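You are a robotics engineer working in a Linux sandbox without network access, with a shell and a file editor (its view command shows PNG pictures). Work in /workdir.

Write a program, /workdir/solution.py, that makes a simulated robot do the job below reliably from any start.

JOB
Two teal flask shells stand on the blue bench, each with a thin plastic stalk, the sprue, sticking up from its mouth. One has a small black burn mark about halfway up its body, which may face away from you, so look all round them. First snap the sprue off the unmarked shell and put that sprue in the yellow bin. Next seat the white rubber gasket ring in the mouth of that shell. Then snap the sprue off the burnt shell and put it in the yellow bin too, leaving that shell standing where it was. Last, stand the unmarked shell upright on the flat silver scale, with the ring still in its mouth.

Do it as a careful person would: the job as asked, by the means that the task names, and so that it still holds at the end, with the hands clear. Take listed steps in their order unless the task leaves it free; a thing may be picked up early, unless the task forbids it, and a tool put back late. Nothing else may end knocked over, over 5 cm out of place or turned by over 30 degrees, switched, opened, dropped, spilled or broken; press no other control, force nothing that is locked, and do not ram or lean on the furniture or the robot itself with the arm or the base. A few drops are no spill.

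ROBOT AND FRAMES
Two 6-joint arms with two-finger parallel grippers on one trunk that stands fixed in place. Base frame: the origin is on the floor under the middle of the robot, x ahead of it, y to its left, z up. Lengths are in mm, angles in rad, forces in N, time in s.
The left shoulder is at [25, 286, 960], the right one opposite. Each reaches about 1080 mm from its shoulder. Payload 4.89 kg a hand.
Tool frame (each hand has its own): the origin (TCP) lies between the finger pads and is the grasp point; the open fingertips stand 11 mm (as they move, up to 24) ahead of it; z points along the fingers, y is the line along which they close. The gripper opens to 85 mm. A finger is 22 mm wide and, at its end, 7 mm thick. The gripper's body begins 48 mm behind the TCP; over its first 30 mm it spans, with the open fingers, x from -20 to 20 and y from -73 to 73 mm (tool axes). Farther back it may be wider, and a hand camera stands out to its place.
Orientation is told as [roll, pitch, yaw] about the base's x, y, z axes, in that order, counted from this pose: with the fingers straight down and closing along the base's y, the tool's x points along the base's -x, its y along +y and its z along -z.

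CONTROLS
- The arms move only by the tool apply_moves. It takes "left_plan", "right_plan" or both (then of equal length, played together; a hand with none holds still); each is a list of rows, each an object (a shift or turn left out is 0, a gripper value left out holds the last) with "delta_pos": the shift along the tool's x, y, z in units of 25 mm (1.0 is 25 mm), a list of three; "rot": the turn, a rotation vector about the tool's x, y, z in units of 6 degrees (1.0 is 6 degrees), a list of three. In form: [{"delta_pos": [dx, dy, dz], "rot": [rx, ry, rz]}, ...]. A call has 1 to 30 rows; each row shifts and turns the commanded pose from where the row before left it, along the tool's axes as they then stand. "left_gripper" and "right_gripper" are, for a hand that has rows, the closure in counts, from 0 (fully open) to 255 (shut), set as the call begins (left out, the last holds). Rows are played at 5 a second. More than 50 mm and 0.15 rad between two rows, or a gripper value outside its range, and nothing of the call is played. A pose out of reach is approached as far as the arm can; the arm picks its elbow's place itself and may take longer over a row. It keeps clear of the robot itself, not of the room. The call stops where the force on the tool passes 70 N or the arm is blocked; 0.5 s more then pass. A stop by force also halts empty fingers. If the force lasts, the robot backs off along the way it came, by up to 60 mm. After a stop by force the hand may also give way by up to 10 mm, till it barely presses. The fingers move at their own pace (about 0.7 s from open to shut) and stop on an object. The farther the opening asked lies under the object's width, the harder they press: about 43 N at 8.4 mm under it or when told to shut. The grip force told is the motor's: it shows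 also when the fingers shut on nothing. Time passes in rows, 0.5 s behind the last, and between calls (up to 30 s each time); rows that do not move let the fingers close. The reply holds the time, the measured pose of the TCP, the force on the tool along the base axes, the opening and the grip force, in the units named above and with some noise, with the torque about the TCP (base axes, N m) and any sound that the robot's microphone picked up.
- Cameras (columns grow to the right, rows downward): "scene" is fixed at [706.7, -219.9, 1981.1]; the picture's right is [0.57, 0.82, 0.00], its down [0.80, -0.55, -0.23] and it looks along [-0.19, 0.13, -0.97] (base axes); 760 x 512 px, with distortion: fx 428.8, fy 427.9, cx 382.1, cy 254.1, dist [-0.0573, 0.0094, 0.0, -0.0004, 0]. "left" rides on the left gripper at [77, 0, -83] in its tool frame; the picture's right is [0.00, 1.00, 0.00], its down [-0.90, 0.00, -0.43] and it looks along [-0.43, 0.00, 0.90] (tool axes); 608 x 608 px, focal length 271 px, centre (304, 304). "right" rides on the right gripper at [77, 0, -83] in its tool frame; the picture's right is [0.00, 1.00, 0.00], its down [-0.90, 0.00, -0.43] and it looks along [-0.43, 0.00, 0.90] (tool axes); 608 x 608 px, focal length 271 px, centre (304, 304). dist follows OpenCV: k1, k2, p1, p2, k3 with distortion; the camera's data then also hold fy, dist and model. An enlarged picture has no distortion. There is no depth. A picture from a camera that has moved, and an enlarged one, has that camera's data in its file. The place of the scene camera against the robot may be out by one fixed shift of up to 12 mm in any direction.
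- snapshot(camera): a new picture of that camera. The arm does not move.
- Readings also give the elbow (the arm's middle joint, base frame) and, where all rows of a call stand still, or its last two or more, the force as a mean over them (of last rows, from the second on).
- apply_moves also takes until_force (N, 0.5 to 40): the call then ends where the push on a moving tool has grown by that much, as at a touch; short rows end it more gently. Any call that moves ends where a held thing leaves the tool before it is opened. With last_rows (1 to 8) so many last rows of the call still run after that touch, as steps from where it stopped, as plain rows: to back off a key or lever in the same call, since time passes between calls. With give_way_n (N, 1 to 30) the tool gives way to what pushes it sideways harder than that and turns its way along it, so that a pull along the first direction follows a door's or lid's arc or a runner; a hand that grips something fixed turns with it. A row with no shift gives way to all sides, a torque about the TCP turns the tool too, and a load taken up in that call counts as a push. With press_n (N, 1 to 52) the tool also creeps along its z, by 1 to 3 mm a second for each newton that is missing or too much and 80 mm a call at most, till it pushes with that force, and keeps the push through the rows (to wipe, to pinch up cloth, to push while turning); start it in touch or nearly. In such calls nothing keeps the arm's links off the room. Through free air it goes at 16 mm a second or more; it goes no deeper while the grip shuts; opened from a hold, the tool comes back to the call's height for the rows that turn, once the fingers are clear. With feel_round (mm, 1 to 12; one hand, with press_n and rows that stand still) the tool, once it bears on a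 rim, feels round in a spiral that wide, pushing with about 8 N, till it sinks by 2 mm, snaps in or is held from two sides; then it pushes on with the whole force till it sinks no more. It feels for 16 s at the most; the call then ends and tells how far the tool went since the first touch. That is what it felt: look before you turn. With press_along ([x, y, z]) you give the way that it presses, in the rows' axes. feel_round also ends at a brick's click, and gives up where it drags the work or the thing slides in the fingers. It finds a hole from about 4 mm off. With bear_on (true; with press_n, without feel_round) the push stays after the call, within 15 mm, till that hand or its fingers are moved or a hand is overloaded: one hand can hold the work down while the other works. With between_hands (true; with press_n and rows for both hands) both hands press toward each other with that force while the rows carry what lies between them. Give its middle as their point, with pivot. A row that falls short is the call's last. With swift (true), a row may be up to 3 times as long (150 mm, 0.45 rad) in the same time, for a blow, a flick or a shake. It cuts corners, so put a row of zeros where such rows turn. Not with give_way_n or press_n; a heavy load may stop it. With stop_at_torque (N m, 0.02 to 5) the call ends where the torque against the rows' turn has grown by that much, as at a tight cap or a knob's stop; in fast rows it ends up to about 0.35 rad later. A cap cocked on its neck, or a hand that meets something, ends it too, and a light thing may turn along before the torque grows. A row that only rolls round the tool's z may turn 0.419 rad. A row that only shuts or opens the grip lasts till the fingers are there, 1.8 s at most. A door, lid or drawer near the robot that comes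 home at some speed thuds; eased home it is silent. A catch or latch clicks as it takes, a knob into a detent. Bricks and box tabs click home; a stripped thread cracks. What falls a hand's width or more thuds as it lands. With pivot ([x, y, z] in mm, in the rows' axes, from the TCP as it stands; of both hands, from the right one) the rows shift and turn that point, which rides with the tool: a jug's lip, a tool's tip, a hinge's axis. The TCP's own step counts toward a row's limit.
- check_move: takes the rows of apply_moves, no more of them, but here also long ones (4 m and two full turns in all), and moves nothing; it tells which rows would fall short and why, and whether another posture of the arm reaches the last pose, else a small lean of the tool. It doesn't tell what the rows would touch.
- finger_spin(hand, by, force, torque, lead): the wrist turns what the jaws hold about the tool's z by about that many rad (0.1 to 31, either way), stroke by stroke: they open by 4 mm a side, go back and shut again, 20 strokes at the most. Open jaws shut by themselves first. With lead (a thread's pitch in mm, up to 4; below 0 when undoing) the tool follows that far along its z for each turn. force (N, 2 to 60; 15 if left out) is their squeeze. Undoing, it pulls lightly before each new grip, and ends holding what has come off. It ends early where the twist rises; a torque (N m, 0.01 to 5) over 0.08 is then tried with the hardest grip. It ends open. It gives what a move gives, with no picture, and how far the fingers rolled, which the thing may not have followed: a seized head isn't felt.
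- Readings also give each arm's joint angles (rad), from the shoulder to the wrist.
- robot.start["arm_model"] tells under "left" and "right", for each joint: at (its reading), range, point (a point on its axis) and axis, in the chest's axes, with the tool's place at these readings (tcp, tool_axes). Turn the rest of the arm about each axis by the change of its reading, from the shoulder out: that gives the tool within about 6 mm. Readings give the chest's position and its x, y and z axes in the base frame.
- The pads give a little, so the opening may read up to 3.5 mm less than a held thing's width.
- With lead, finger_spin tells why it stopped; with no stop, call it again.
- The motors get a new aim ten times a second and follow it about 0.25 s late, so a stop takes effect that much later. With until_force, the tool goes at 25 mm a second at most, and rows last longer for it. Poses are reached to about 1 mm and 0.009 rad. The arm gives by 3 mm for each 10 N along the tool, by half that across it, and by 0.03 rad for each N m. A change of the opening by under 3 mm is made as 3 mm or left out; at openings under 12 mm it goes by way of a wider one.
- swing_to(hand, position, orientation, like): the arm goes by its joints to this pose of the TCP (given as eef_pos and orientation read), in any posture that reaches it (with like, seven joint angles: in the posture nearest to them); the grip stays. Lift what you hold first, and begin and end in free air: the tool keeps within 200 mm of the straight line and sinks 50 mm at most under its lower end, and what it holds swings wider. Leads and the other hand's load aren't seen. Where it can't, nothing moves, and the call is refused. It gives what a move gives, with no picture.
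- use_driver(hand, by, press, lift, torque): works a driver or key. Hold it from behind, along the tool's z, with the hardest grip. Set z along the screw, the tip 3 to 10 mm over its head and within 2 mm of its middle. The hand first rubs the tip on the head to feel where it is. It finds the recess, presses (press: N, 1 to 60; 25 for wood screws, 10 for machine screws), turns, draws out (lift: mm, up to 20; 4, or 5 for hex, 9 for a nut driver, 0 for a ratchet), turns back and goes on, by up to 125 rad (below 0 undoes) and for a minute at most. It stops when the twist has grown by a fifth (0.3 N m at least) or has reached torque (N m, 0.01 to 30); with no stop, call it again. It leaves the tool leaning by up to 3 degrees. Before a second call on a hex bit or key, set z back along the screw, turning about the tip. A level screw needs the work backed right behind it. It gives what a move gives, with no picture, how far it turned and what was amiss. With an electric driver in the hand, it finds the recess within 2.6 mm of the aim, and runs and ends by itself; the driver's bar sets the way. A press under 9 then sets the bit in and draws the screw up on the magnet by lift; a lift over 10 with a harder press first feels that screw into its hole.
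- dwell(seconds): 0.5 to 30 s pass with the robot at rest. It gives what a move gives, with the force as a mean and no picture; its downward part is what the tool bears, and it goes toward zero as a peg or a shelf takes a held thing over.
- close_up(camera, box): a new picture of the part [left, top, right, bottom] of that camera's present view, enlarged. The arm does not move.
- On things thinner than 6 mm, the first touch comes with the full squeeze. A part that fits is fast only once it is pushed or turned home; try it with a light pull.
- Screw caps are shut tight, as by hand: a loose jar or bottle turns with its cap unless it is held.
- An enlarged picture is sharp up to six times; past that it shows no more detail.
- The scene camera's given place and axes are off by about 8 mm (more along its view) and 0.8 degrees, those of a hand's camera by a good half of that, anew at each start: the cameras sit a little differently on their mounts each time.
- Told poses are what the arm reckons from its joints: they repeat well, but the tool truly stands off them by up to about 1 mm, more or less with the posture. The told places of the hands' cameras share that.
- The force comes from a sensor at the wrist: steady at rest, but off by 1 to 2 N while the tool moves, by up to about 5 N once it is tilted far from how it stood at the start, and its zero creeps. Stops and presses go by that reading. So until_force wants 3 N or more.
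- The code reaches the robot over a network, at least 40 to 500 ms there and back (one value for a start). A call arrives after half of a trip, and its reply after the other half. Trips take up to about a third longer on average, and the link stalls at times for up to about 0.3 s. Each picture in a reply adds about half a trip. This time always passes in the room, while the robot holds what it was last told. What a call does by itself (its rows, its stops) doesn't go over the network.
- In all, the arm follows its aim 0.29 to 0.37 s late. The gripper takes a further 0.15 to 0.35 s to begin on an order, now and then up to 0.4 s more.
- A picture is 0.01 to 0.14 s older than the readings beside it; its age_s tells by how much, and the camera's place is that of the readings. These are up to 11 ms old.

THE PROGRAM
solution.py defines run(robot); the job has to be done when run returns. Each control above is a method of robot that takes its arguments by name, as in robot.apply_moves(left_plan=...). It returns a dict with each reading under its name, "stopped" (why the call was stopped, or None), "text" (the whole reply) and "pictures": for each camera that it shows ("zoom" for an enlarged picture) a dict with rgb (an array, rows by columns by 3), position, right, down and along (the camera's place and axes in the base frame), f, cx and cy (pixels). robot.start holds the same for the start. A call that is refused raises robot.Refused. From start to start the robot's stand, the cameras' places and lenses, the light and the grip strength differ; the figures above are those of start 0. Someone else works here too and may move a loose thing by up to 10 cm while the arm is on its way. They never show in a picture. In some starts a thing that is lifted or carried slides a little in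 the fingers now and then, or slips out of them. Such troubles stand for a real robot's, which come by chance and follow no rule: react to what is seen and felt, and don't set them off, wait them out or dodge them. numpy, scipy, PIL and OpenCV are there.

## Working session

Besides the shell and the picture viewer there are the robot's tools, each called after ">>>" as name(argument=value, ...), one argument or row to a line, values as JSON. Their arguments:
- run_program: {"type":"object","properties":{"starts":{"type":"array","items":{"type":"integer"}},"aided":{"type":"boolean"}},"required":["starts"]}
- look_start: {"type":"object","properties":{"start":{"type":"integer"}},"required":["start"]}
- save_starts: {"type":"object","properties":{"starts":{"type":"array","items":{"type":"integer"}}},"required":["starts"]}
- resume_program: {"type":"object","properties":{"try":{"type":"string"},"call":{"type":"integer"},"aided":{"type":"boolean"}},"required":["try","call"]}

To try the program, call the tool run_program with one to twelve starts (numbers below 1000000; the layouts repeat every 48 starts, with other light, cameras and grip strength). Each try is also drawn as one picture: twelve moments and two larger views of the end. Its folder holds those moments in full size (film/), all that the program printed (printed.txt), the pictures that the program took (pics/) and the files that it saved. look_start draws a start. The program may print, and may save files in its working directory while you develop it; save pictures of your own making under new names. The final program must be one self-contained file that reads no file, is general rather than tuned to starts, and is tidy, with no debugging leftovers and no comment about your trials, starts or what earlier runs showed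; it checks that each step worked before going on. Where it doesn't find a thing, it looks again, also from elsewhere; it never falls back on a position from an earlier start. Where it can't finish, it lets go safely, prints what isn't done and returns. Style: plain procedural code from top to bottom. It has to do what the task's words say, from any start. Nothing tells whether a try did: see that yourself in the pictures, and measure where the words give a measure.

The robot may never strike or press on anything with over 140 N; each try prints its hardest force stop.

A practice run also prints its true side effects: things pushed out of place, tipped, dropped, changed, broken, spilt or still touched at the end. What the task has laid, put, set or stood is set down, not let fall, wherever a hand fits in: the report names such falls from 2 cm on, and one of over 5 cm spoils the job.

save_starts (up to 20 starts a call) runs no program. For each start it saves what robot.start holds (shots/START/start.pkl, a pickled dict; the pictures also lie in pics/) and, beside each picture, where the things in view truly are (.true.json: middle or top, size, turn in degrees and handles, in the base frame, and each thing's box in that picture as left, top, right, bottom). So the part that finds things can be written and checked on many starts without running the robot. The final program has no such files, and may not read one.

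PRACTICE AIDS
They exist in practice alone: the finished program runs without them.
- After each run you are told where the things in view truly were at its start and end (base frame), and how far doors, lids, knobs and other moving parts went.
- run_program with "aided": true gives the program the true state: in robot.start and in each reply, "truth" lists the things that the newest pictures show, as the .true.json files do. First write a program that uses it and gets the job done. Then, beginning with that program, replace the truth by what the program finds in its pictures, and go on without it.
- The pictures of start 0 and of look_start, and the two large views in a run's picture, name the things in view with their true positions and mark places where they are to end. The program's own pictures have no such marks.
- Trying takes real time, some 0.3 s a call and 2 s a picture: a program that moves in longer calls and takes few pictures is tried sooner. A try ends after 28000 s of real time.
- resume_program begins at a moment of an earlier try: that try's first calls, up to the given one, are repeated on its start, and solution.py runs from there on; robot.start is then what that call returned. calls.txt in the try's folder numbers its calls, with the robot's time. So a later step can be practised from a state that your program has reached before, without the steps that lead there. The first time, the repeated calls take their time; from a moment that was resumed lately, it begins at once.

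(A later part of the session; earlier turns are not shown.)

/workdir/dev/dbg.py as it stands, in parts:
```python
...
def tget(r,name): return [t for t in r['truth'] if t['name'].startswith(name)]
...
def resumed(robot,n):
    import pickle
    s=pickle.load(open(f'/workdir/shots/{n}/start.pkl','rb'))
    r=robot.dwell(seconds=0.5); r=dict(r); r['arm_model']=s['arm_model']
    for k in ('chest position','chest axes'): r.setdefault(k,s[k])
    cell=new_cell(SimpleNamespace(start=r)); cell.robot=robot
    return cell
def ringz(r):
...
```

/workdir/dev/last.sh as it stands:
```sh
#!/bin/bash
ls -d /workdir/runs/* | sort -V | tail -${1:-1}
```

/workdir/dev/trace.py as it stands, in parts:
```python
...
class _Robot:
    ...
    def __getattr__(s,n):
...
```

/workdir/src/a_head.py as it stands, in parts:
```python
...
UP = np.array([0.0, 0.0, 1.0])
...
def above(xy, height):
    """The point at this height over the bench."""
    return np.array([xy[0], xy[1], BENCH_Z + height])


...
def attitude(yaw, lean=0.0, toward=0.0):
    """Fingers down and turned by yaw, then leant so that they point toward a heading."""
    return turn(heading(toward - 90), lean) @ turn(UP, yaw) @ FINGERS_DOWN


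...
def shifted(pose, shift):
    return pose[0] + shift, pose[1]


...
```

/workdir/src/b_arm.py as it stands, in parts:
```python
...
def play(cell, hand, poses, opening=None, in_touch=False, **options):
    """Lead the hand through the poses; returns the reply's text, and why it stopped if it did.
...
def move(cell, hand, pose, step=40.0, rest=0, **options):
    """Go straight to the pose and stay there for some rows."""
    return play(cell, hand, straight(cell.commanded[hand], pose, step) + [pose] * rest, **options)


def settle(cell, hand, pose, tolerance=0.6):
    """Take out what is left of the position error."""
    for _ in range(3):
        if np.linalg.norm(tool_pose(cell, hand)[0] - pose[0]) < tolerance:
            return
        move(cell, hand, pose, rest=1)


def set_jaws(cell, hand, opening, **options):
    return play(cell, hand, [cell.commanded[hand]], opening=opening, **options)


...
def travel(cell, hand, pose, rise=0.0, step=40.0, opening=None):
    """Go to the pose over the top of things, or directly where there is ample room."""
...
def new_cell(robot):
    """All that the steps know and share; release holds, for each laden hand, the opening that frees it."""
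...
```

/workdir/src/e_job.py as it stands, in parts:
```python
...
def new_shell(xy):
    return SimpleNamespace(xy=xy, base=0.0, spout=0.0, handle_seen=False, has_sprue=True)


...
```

```bash
cd /workdir && r=$(dev/last.sh); python3 - $r <<'EOF'
import sys,glob,cv2,numpy as np
fs=sorted(glob.glob(sys.argv[1]+'/pics/*_left.png'))
fs=[f for f in fs if '/000_' not in f][-10:][:8]
ims=[cv2.resize(cv2.imread(f)[200:440,150:450],None,fx=1.5,fy=1.5) for f in fs]
cv2.imwrite('dev/v.png',np.vstack([np.hstack(ims[:4]),np.hstack(ims[4:8])]))
EOF
```

```text
(no output)
```

View /workdir/dev/v.png

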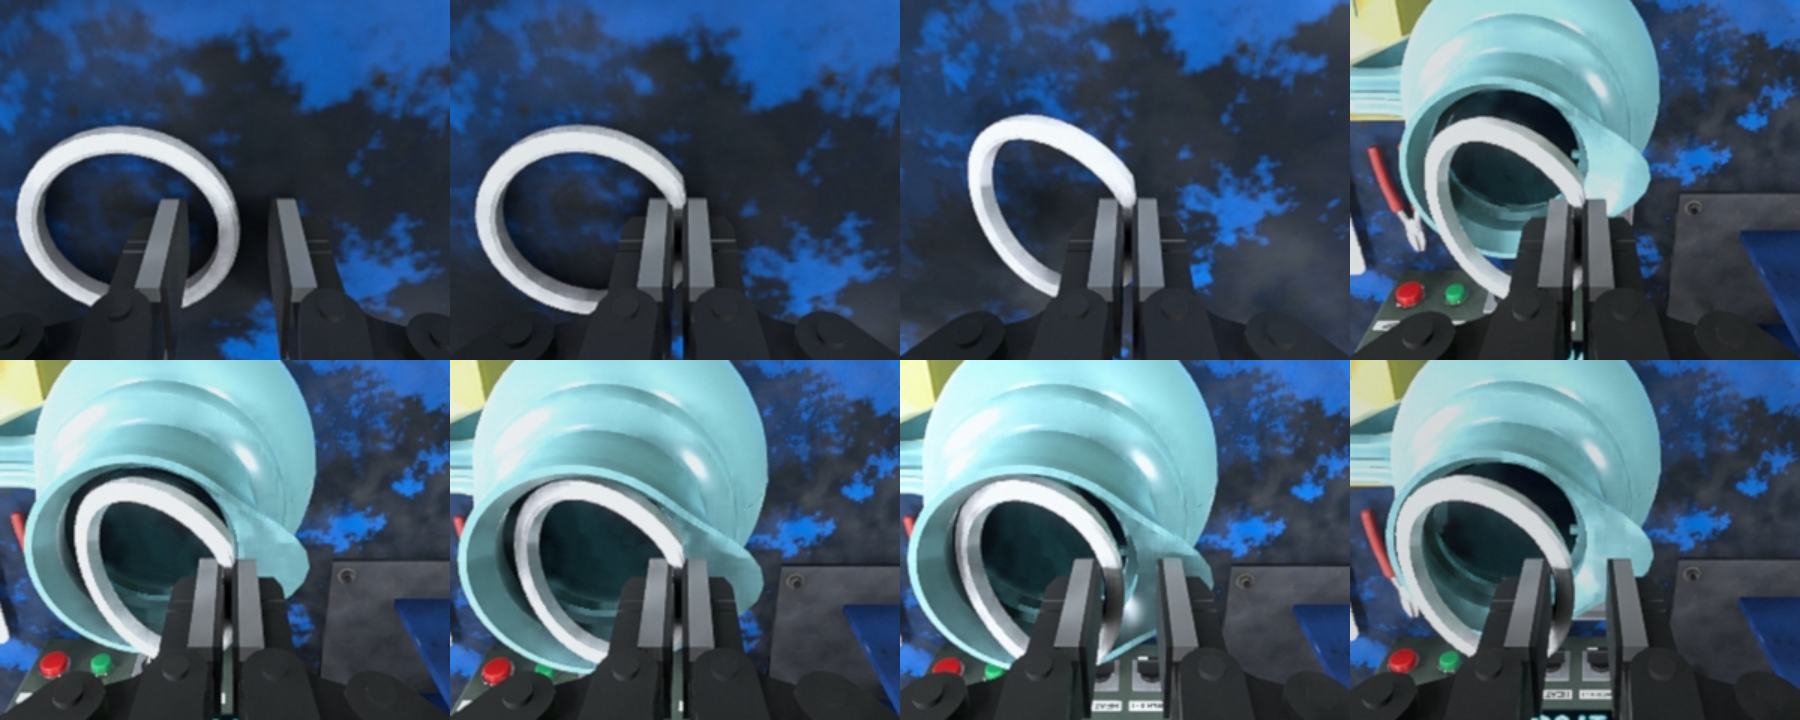

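```bash
cd /workdir && python3 - <<'EOF'
s=open('dev/dbg.py').read()
s=s.replace("    cell=new_cell(SimpleNamespace(start=r)); cell.robot=robot\n","    r['pictures']=s['pictures']\n    cell=new_cell(SimpleNamespace(start=r))\n    class P:\n        start=r\n        def __getattr__(self,n): return getattr(robot,n)\n    cell.robot=P()\n")
open('dev/dbg.py','w').write(s)
EOF
cat > dev/e16.py <<'EOF'

def run(robot):
    cell=resumed(robot,11); h='left'
    A=new_shell(np.array([585.,200])); A.spout=90; A.has_sprue=False; cell.shells=[A]; cell.parked={'right'}
    def rz(tag):
        r=robot.snapshot(camera=h); t=tget(r,'gasket r')[0]; z=cell.reading[h+'_eef_pos'][2]
        print(tag,[round(z-c[2]) for c in t['corners']],'w',cell.reading[h+'_gripper_width'],cell.reading[h+'_grip_force'],'Fz',cell.reading[h+'_ft_force'][2],end=' | ')
        return np.array(t['centre'][:2])
    ring=np.array([650.,400]); R=attitude(0)
    for W in (37,40,43,46):
        g=(above(ring,21),R)
        travel(cell,h,shifted(g,30*UP),rise=30,opening=22); settle(cell,h,shifted(g,30*UP)); move(cell,h,shifted(g,8*UP),step=10); move(cell,h,g,step=3,in_touch=True)
        set_jaws(cell,h,32,in_touch=True); set_jaws(cell,h,W,in_touch=True); print('\nW',W,cell.reading[h+'_eef_pos'][2],end=' '); rz('spread')
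        move(cell,h,shifted(g,15*UP),step=8); rz('lift')
        up=shifted(g,60*UP); lo=shifted(g,15*UP)
        play(cell,h,[up,up,lo,lo,up,up,shifted(up,[0,45,0]),up,lo,lo]*2); ring=rz('shaken')
        move(cell,h,shifted(g,4*UP),step=5); set_jaws(cell,h,22); move(cell,h,shifted(g,30*UP),step=15); ring=rz('off')
EOF
cat src/a_head.py src/b_arm.py src/c_look.py src/d_find.py src/e_job.py dev/dbg.py dev/e16.py > solution.py
```

```text
(no output)
```

>>> resume_program(
  try="runs/021_start11",
  call=75,
  aided=true,
)

```text
start 11: the program ran to its end; ended at 254 s after 61 calls; force stops 0; side effects: none; picture: runs/023_start11/film.png
truly, at the start (base frame, mm): untrimmed flask shell middle [585.0, 176.0, 903.0], turned -90.0 degrees; sprue middle [585.0, 200.0, 1102.0], turned -90.0 degrees; sample bin middle [580.0, -50.0, 782.0], turned 0.0 degrees; gasket ring middle [650.0, 400.0, 723.0]; shell top [585.0, 200.0, 1067.0], turned -90.0 degrees; flask shell with a black burn mark middle [585.0, -324.0, 903.0], turned -90.0 degrees; sprue middle [585.0, -300.0, 1102.0], turned -90.0 degrees; bench scale middle [840.0, -190.0, 729.0], turned -90.0 degrees
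truly, at the end (base frame, mm): untrimmed flask shell middle [585.0, 176.0, 903.0], turned -90.0 degrees; sprue middle [546.0, -67.0, 727.0], turned 176.0 degrees; sample bin middle [580.0, -50.0, 782.0], turned 0.0 degrees; gasket ring middle [652.0, 399.0, 723.0]; shell top [585.0, 200.0, 1067.0], turned -90.0 degrees; flask shell with a black burn mark middle [585.0, -324.0, 903.0], turned -90.0 degrees; sprue middle [585.0, -300.0, 1102.0], turned -90.0 degrees; bench scale middle [840.0, -190.0, 729.0], turned -90.0 degrees; white rag middle [745.0, 612.0, 724.0], its own corners [[758.0, 694.0, 728.0], [802.0, 549.0, 722.0], [718.0, 539.0, 724.0], [683.0, 662.0, 723.0]], 91% lying open; gasket tray middle [815.0, 170.0, 731.0], turned -90.0 degrees; power switch of the foil press middle [934.0, 255.0, 785.0], turned to 90.0 degrees (shut 0.0, open 90.0); heat switch of the foil press middle [934.0, 185.0, 785.0], turned to 90.0 degrees (shut 0.0, open 90.0); dwell switch of the foil press middle [934.0, 115.0, 785.0], turned to 0.0 degrees (shut 0.0, open 90.0)
truly, parts that move: power switch of the foil press turns from 0 (shut) to 90 (open) degrees: 90 at the start, 90 to 90 on the way, 90 at the end; heat switch of the foil press turns from 0 (shut) to 90 (open) degrees: 90 at the start, 90 to 90 on the way, 90 at the end; dwell switch of the foil press turns from 0 (shut) to 90 (open) degrees: 0 at the start, 0 to 0 on the way, 0 at the end; stamp button of the foil press slides from 0 (shut) to 6 (open) mm: -0 at the start, -0 to -0 on the way, -0 at the end; heated die of the foil press slides from 0 (shut) to 56 (open) mm: -0 at the start, -0 to -0 on the way, -0 at the end

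W 37 743.7 spread [20, 20, 20, 20] w 37.2 0.0 Fz 0.7 | lift [20, 20, 20, 20] w 37.2 0.0 Fz -0.4 | shaken [20, 20, 20, 20] w 37.2 0.1 Fz 0.1 | off [48, 47, 48, 48] w 22.3 0.1 Fz -0.4 | 
W 40 743.6 spread [20, 20, 20, 20] w 40.3 0.2 Fz 0.6 | lift [19, 19, 19, 19] w 40.3 0.0 Fz -0.1 | shaken [20, 20, 20, 20] w 40.3 0.1 Fz 0.0 | off [48, 47, 48, 48] w 22.3 0.0 Fz 0.3 | 
W 43 743.8 spread [19, 20, 19, 19] w 43.2 0.0 Fz 0.1 | lift [19, 20, 19, 19] w 43.2 0.0 Fz 0.1 | shaken [19, 19, 20, 19] w 43.2 0.0 Fz 0.5 | off [47, 48, 48, 47] w 22.3 0.2 Fz -0.3 | 
W 46 743.6 spread [19, 19, 19, 19] w 46.3 0.0 Fz 0.7 | lift [19, 18, 19, 19] w 46.3 0.1 Fz -0.1 | shaken [19, 19, 19, 19] w 46.3 0.1 Fz -0.2 | off [47, 48, 48, 47] w 22.1 0.0 Fz -0.4 |
```

```bash
cd /workdir && r=$(dev/last.sh); python3 - $r <<'EOF'
import sys,glob,cv2,numpy as np
fs=sorted(glob.glob(sys.argv[1]+'/pics/*_left.png'))[-16:]
fs=fs[1::4]+fs[2::4]
ims=[cv2.resize(cv2.imread(f)[260:440,190:420],None,fx=1.8,fy=1.8) for f in fs]
cv2.imwrite('dev/v.png',np.vstack([np.hstack(ims[:4]),np.hstack(ims[4:8])]))
EOF
```

```text
(no output)
```

View /workdir/dev/v.png

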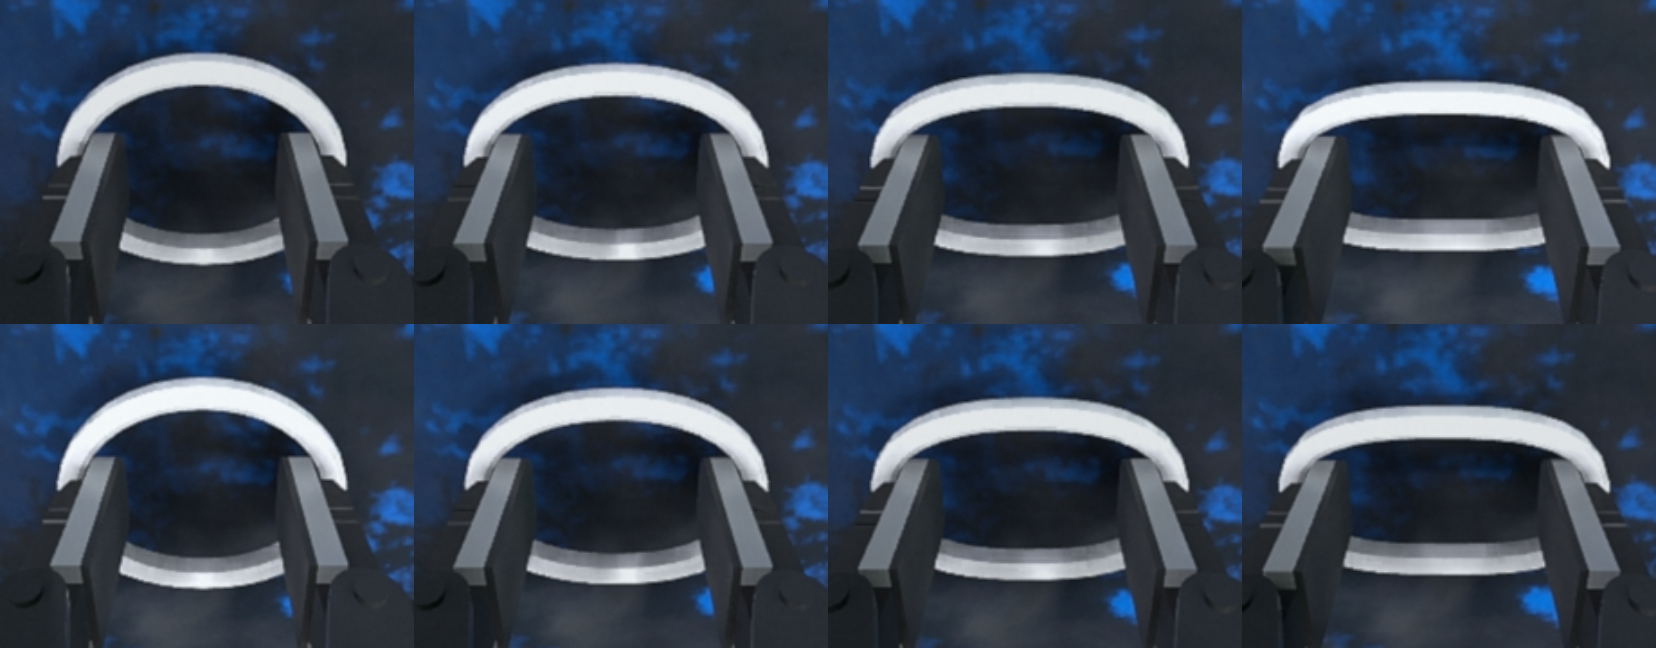

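```bash
cd /workdir; ls; wc -l src/*; cat src/a_head.py src/b_arm.py
```

```text
__pycache__
build.sh
dev
pics
runs
shots
solution.py
src
start0
  112 src/a_head.py
  284 src/b_arm.py
   74 src/c_look.py
  222 src/d_find.py
  490 src/e_job.py
 1182 total
"""Trim two flask shells, seat a gasket in the unmarked one and stand it on the scale.

Lengths are in mm and in the base frame; angles are in degrees unless said otherwise.
A pose is a pair (position, rotation matrix whose columns are the tool's axes).
"""
import itertools
from types import SimpleNamespace

import cv2
import numpy as np
from scipy import ndimage
from scipy.optimize import least_squares
from scipy.spatial.transform import Rotation

# The bench and the things on it; their heights count from the bench top.
BENCH_Z = 720.0
BENCH_AREA = (750.0, 0.0), (330.0, 720.0)
BODY_R, COLLAR_R, BORE_R = 74.0, 37.0, 27.0
SEAT_H, RIM_H, SPRUE_FOOT_H, SPRUE_TOP_H = 347.0, 365.0, 343.0, 421.0
HANDLE_R, HANDLE_H, HANDLE_WIDTH, STALK_WIDTH = 118.0, 258.0, 26.0, 6.5
RING_OUT_R, RING_IN_R, RING_H = 31.8, 25.5, 7.0
BIN_SIZE, BIN_H = (233.0, 148.0), 125.0
SCALE_SIZE, SCALE_H = (220.0, 170.0), 18.0

# The robot.
HANDS = ("left", "right")
JOINTS = [0, 1, 3, 4, 5, 6]
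FINGERS_DOWN = np.diag([-1.0, 1.0, -1.0])
CAMERA_IN_TOOL = np.array([77.0, 0.0, -83.0])
CAMERA_AXES = np.transpose([[0.0, 1.0, 0.0], [-0.903, 0.0, -0.43], [-0.43, 0.0, 0.903]])
FULL_OPEN = 85.0
TRAVEL_Z = BENCH_Z + SPRUE_TOP_H + 90
STILL_ROW = {"delta_pos": [0.0, 0.0, 0.0], "rot": [0.0, 0.0, 0.0]}
UP = np.array([0.0, 0.0, 1.0])

# How the work is done; heights count from the bench top.
TRIES = 4
HIGH_EYE, SIDE_EYE, SCALE_EYE, LOW_EYE = 555.0, 530.0, 420.0, 210.0
SWEEP = [np.array([x, y]) for x in (600.0, 780.0) for y in (300.0, 50.0, -200.0, -450.0)]
CARRY_H = 45.0


class CannotFinish(Exception):
    """A step has failed and there is nothing left to try."""


class Dropped(Exception):
    """What a hand was carrying has left it."""


# ---------------------------------------------------------------- geometry

def heading(angle):
    """Level unit vector at this angle from the base's x."""
    return np.array([np.cos(np.radians(angle)), np.sin(np.radians(angle)), 0.0])


def angle_of(vector):
    return np.degrees(np.arctan2(vector[1], vector[0]))


def above(xy, height):
    """The point at this height over the bench."""
    return np.array([xy[0], xy[1], BENCH_Z + height])


def turn(axis, angle):
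    return Rotation.from_rotvec(np.asarray(axis) * np.radians(angle)).as_matrix()


def turn_between(start, end):
    """Rotation vector (rad), in the axes of start, that leads to end."""
    return Rotation.from_matrix(start.T @ end).as_rotvec()


def attitude(yaw, lean=0.0, toward=0.0):
    """Fingers down and turned by yaw, then leant so that they point toward a heading."""
    return turn(heading(toward - 90), lean) @ turn(UP, yaw) @ FINGERS_DOWN


def swung(pose, pivot, axis, angle):
    """The pose turned about an axis through the pivot."""
    rotation = turn(axis, angle)
    return pivot + rotation @ (pose[0] - pivot), rotation @ pose[1]


def shifted(pose, shift):
    return pose[0] + shift, pose[1]


def backed(pose, distance):
    """The pose drawn back along the fingers."""
    return shifted(pose, -distance * pose[1][:, 2])


def apart(first, second):
    """Level distance between two places."""
    return np.linalg.norm(np.asarray(first)[:2] - np.asarray(second)[:2])


def straight(start, end, step=40.0):
    """Poses along the straight way from start (left out) to end, each within a row of the last."""
    shift, spin = end[0] - start[0], turn_between(start[1], end[1])
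    count = int(np.ceil(max(np.linalg.norm(shift) / step, np.linalg.norm(spin) / (step / 300), 1)))
    return [(start[0] + shift * t, start[1] @ Rotation.from_rotvec(spin * t).as_matrix())
            for t in np.arange(1, count + 1) / count]


def tip_reach(opening):
    """How far the fingertips stand ahead of the TCP at this opening."""
    return 24.0 - 13.0 * (opening / FULL_OPEN) ** 2.6


# ---------------------------------------------------------------- arm model and clearance

def other_hand(hand):
    return HANDS[hand == "left"]


def hand_for(place):
    """The hand on whose side a place lies."""
    return "left" if place[1] > 0 else "right"


def forward(cell, hand, joints):
    """Tool pose, and each joint's point and axis, at these joint angles (rad)."""
    model = cell.arms[hand]
    rotation, origin = cell.chest_axes, cell.chest
    points, axes = [], []
    for j in JOINTS:
        point, axis = np.array(model["point"][j]), np.array(model["axis"][j])
        points.append(rotation @ point + origin)
        axes.append(rotation @ axis)
        step = cv2.Rodrigues(axis * (joints[j] - model["at"][j]))[0]
        origin, rotation = origin + rotation @ (point - step @ point), rotation @ step
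    pose = rotation @ model["tcp"] + origin, rotation @ np.transpose(model["tool_axes"])
    return pose, np.array(points), np.array(axes)


def inverse(cell, hand, pose, seed=None):
    """Joint angles for the pose, well away from limits and singular postures; else None."""
    model = cell.arms[hand]
    joints = np.array(model["at"] if seed is None else seed, float)
    low, high = np.transpose(model["range"]) + [[0.1], [-0.1]]
    low[[3, 5]], high[[3, 5]] = (0.3, 0.35), (2.5, 2.8)
    for _ in range(40):
        (position, rotation), points, axes = forward(cell, hand, joints)
        error = np.r_[(pose[0] - position) / 300, rotation @ turn_between(rotation, pose[1])]
        if np.linalg.norm(error) < 1e-3:
            if seed is None:
                joints[6] = (joints[6] + np.pi) % (2 * np.pi) - np.pi
            return joints if low[6] < joints[6] < high[6] else None
        jacobian = np.vstack([np.cross(axes, position - points).T / 300, axes.T])
        step = jacobian.T @ np.linalg.solve(jacobian @ jacobian.T + 1e-3 * np.eye(6), error)
        joints[JOINTS] += step / max(1.0, np.abs(step[:5]).max() / 0.3, abs(step[5]))
        joints[JOINTS[:5]] = np.clip(joints, low, high)[JOINTS[:5]]
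    return None


def arm_balls(cell, hand, joints, opening):
    """Rows of (x, y, z, radius) that cover the arm, the gripper's body and the camera."""
    (position, rotation), points, axes = forward(cell, hand, joints)
    elbow, wrist_1, wrist_2, flange = points[2:]
    wrist_3 = flange - rotation[:, 2] * 100
    links = [(elbow, wrist_1, 45, 9), (wrist_1 + 0.15 * (wrist_1 - wrist_2), wrist_2, 44, 4),
             (wrist_2 + 0.2 * (wrist_2 - wrist_3), wrist_3, 44, 4),
             (wrist_3 - rotation[:, 2] * 20, position - rotation[:, 2] * 105, 42, 5)]
    balls = [np.c_[np.linspace(a, b, count), np.full(count, radius)] for a, b, radius, count in links]
    knuckle = 43 + 10 * opening / FULL_OPEN
    gripper = np.array([[0, 0, -75, 28], [0, knuckle, -62, 22], [0, -knuckle, -62, 22],
                        [0, knuckle - 12, -38, 20], [0, 12 - knuckle, -38, 20],
                        [*CAMERA_IN_TOOL, 24], [55, 0, -105, 24]], float)
    gripper[:, :3] = gripper[:, :3] @ rotation.T + position
    return np.vstack(balls + [gripper])


def box_distance(excess):
    """Signed distance from a solid, given by how much each coordinate exceeds its bounds."""
    return np.linalg.norm(np.maximum(excess, 0), axis=-1) + np.minimum(excess.max(axis=-1), 0)


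def shell_distance(shell, points):
    local = (points - above(shell.xy, shell.base)) @ turn(UP, shell.spout)
    radius, height = np.hypot(local[:, 0], local[:, 1]), local[:, 2]
    drums = [(BODY_R + 2, 285), (62, 310), (51, 328), (COLLAR_R, RIM_H)]
    if shell.has_sprue:
        drums.append((5, SPRUE_TOP_H))
    boxes = [((-100, 0, 188), (28, 15, 84)), ((40, 0, 357), (13, 20, 8))]
    parts = [box_distance(np.c_[radius - r, height - top]) for r, top in drums]
    parts += [box_distance(np.abs(local - middle) - half) for middle, half in boxes]
    return np.min(parts, axis=0)


def bin_distance(tub, points):
    local = (points - above(tub.xy, 0)) @ turn(UP, tub.yaw)
    wall = box_distance(np.abs(local[:, :2]) - np.array(BIN_SIZE) / 2 + 4)
    return box_distance(np.c_[np.abs(wall) - 4, local[:, 2] - BIN_H])


def gap(cell, hand, balls):
    """Least distance of a hand's balls from the bench, the bin, the shells and the other arm."""
    points = balls[:, :3]
    parts = [points[:, 2] - BENCH_Z] + [shell_distance(shell, points) for shell in cell.shells]
    other = cell.standing[other_hand(hand)]
    parts.append((np.linalg.norm(points[:, None] - other[:, :3], axis=2) - other[:, 3]).min(axis=1))
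    if cell.bin is not None:
        parts.append(bin_distance(cell.bin, points))
    return (np.min(parts, axis=0) - balls[:, 3]).min()


def clearance(cell, hand, poses, opening=FULL_OPEN, seed=None):
    """Least clearance of the arm over a run of poses; -inf if it cannot follow them."""
    least = np.inf
    for pose in poses:
        seed = inverse(cell, hand, pose, seed)
        if seed is None:
            return -np.inf
        least = min(least, gap(cell, hand, arm_balls(cell, hand, seed, opening)))
    return least


def overhead(cell, hand, pose, seed=None):
    """The pose lifted to travelling height, leant outward if the reach calls for it."""
    position = np.r_[pose[0][:2], max(pose[0][2], TRAVEL_Z)]
    outward = angle_of(position - cell.shoulder[hand])
    for lean in (0, 10, 20, 30, 40):
        lifted = position, turn(heading(outward - 90), lean) @ pose[1]
        if inverse(cell, hand, lifted, seed) is not None:
            return lifted
    return None


def way_down(cell, hand, pose, rise):
    """Poses from travelling height to the pose, of which the last rise mm are plumb."""
    near = shifted(pose, rise * UP)
    top = overhead(cell, hand, near)
    if top is None:
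        return None
    return [top] + straight(top, near) + straight(near, pose)


def best_pose(cell, hand, options, rise, opening, enough=25.0):
    """Of (pose, cost) options, the one that best trades its cost against clearance."""
    best, best_score = None, -np.inf
    for pose, cost in sorted(options, key=lambda option: option[1]):
        if enough - cost <= best_score:
            break
        room = clearance(cell, hand, [pose], opening)
        if room < 3 or min(room, enough) - cost <= best_score:
            continue
        way = way_down(cell, hand, pose, rise)
        room = clearance(cell, hand, way, opening) if way else -np.inf
        if room >= 3 and min(room, enough) - cost > best_score:
            best, best_score = pose, min(room, enough) - cost
    return best


# ---------------------------------------------------------------- moving

def tool_pose(cell, hand):
    rotation = Rotation.from_euler("xyz", cell.reading[hand + "_orientation"]).as_matrix()
    return np.array(cell.reading[hand + "_eef_pos"], float), rotation @ FINGERS_DOWN


def joints_of(cell, hand):
    return np.array(cell.reading[hand + "_joint angles"], float)


def opening_of(cell, hand):
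    return cell.reading[hand + "_gripper_width"]


def play(cell, hand, poses, opening=None, in_touch=False, **options):
    """Lead the hand through the poses; returns the reply's text, and why it stopped if it did.

    Rows count from the commanded pose, so that is tracked, and tied to the measured one
    whenever the hand is free.
    """
    rows, last = [], cell.commanded[hand]
    for pose in poses:
        rows.append({"delta_pos": (last[1].T @ (pose[0] - last[0]) / 25).tolist(),
                     "rot": (turn_between(last[1], pose[1]) / np.radians(6)).tolist()})
        last = pose
    if opening is not None:
        options[hand + "_gripper"] = int(round(255 * (1 - opening / FULL_OPEN)))
    text, stopped = "", None
    for first in range(0, len(rows), 30):
        cell.reading = cell.robot.apply_moves(**{hand + "_plan": rows[first:first + 30]}, **options)
        text, stopped = text + cell.reading["text"], cell.reading["stopped"]
        if stopped:
            break
    if stopped or not in_touch:
        position, rotation = tool_pose(cell, hand)
        error = turn_between(last[1], rotation)
        trust = 1.0 if np.linalg.norm(error) > 0.02 else 0.3
        last = position, last[1] @ Rotation.from_rotvec(error * trust).as_matrix()
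    cell.commanded[hand] = last
    cell.standing[hand] = arm_balls(cell, hand, joints_of(cell, hand), opening_of(cell, hand))
    if hand in cell.release and (opening_of(cell, hand) < 3 or stopped and "force" not in stopped):
        del cell.release[hand]
        raise Dropped
    return text, stopped


def move(cell, hand, pose, step=40.0, rest=0, **options):
    """Go straight to the pose and stay there for some rows."""
    return play(cell, hand, straight(cell.commanded[hand], pose, step) + [pose] * rest, **options)


def settle(cell, hand, pose, tolerance=0.6):
    """Take out what is left of the position error."""
    for _ in range(3):
        if np.linalg.norm(tool_pose(cell, hand)[0] - pose[0]) < tolerance:
            return
        move(cell, hand, pose, rest=1)


def set_jaws(cell, hand, opening, **options):
    return play(cell, hand, [cell.commanded[hand]], opening=opening, **options)


def steady_force(cell, hand):
    cell.reading = cell.robot.dwell(seconds=0.8)
    return np.array(cell.reading[hand + "_ft_force"])


def touch_down(cell, hand, pose, force):
    """Go slowly down to the pose till the hand or its load bears on something; tells if it does."""
    free = steady_force(cell, hand)[2]
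    for _ in range(TRIES):
        if not move(cell, hand, pose, step=3, until_force=force)[1]:
            return False
        move(cell, hand, shifted(cell.commanded[hand], -1.5 * UP), in_touch=True)
        if steady_force(cell, hand)[2] - free > 0.6 * force:
            return True
    return False


def let_go(cell, hand):
    set_jaws(cell, hand, cell.release.pop(hand), in_touch=True)


def by_joints(cell, hand, start, end, step):
    """Poses along the even turn of the joints from one pose to another."""
    first, last = inverse(cell, hand, start), inverse(cell, hand, end)
    if first is None or last is None:
        return straight(start, end, step)
    marks = [forward(cell, hand, joints)[0] for joints in np.linspace(first, last, 60)]
    poses, last_kept = [], start
    for mark, following in zip(marks[1:], marks[2:]):
        if len(straight(last_kept, following, step)) > 1:
            poses += straight(last_kept, mark, step)
            last_kept = mark
    return poses + straight(last_kept, end, step)


def travel(cell, hand, pose, rise=0.0, step=40.0, opening=None):
    """Go to the pose over the top of things, or directly where there is ample room."""
    cell.parked.discard(hand)
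    start = cell.commanded[hand]
    poses = by_joints(cell, hand, start, pose, step)
    fingers = np.array([[*position, 95.0] for position, _ in poses])
    if min(gap(cell, hand, fingers), clearance(cell, hand, poses[::2]) - 40) < 0:
        top, down = overhead(cell, hand, start), way_down(cell, hand, pose, rise)
        if top is None or down is None:
            raise CannotFinish("a place is out of reach")
        poses = straight(start, top, step) + by_joints(cell, hand, top, down[0], step)
        for mark in down[1:]:
            poses += straight(poses[-1], mark, step)
    if play(cell, hand, poses, opening=opening)[1]:
        raise CannotFinish("the arm met something on its way")
    settle(cell, hand, pose, tolerance=3.0)


def park(cell, *hands):
    """Draw each hand back to its own side, clear of the bench and of the other arm."""
    for hand in hands:
        if hand not in cell.parked:
            place = np.array([340.0, 1.3 * cell.shoulder[hand][1], TRAVEL_Z + 60])
            travel(cell, hand, (place, attitude(0)))
            cell.parked.add(hand)


def new_cell(robot):
    """All that the steps know and share; release holds, for each laden hand, the opening that frees it."""
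    start = robot.start
    cell = SimpleNamespace(robot=robot, reading=start, arms=start["arm_model"],
                           chest=np.array(start["chest position"]),
                           chest_axes=np.transpose(start["chest axes"]),
                           shells=[], bin=None, parked=set(), release={},
                           camera_error={hand: np.zeros(3) for hand in HANDS})
    cell.commanded = {hand: tool_pose(cell, hand) for hand in HANDS}
    cell.shoulder = {hand: forward(cell, hand, joints_of(cell, hand))[1][0] for hand in HANDS}
    cell.standing = {hand: arm_balls(cell, hand, joints_of(cell, hand), FULL_OPEN) for hand in HANDS}
    return cell
```

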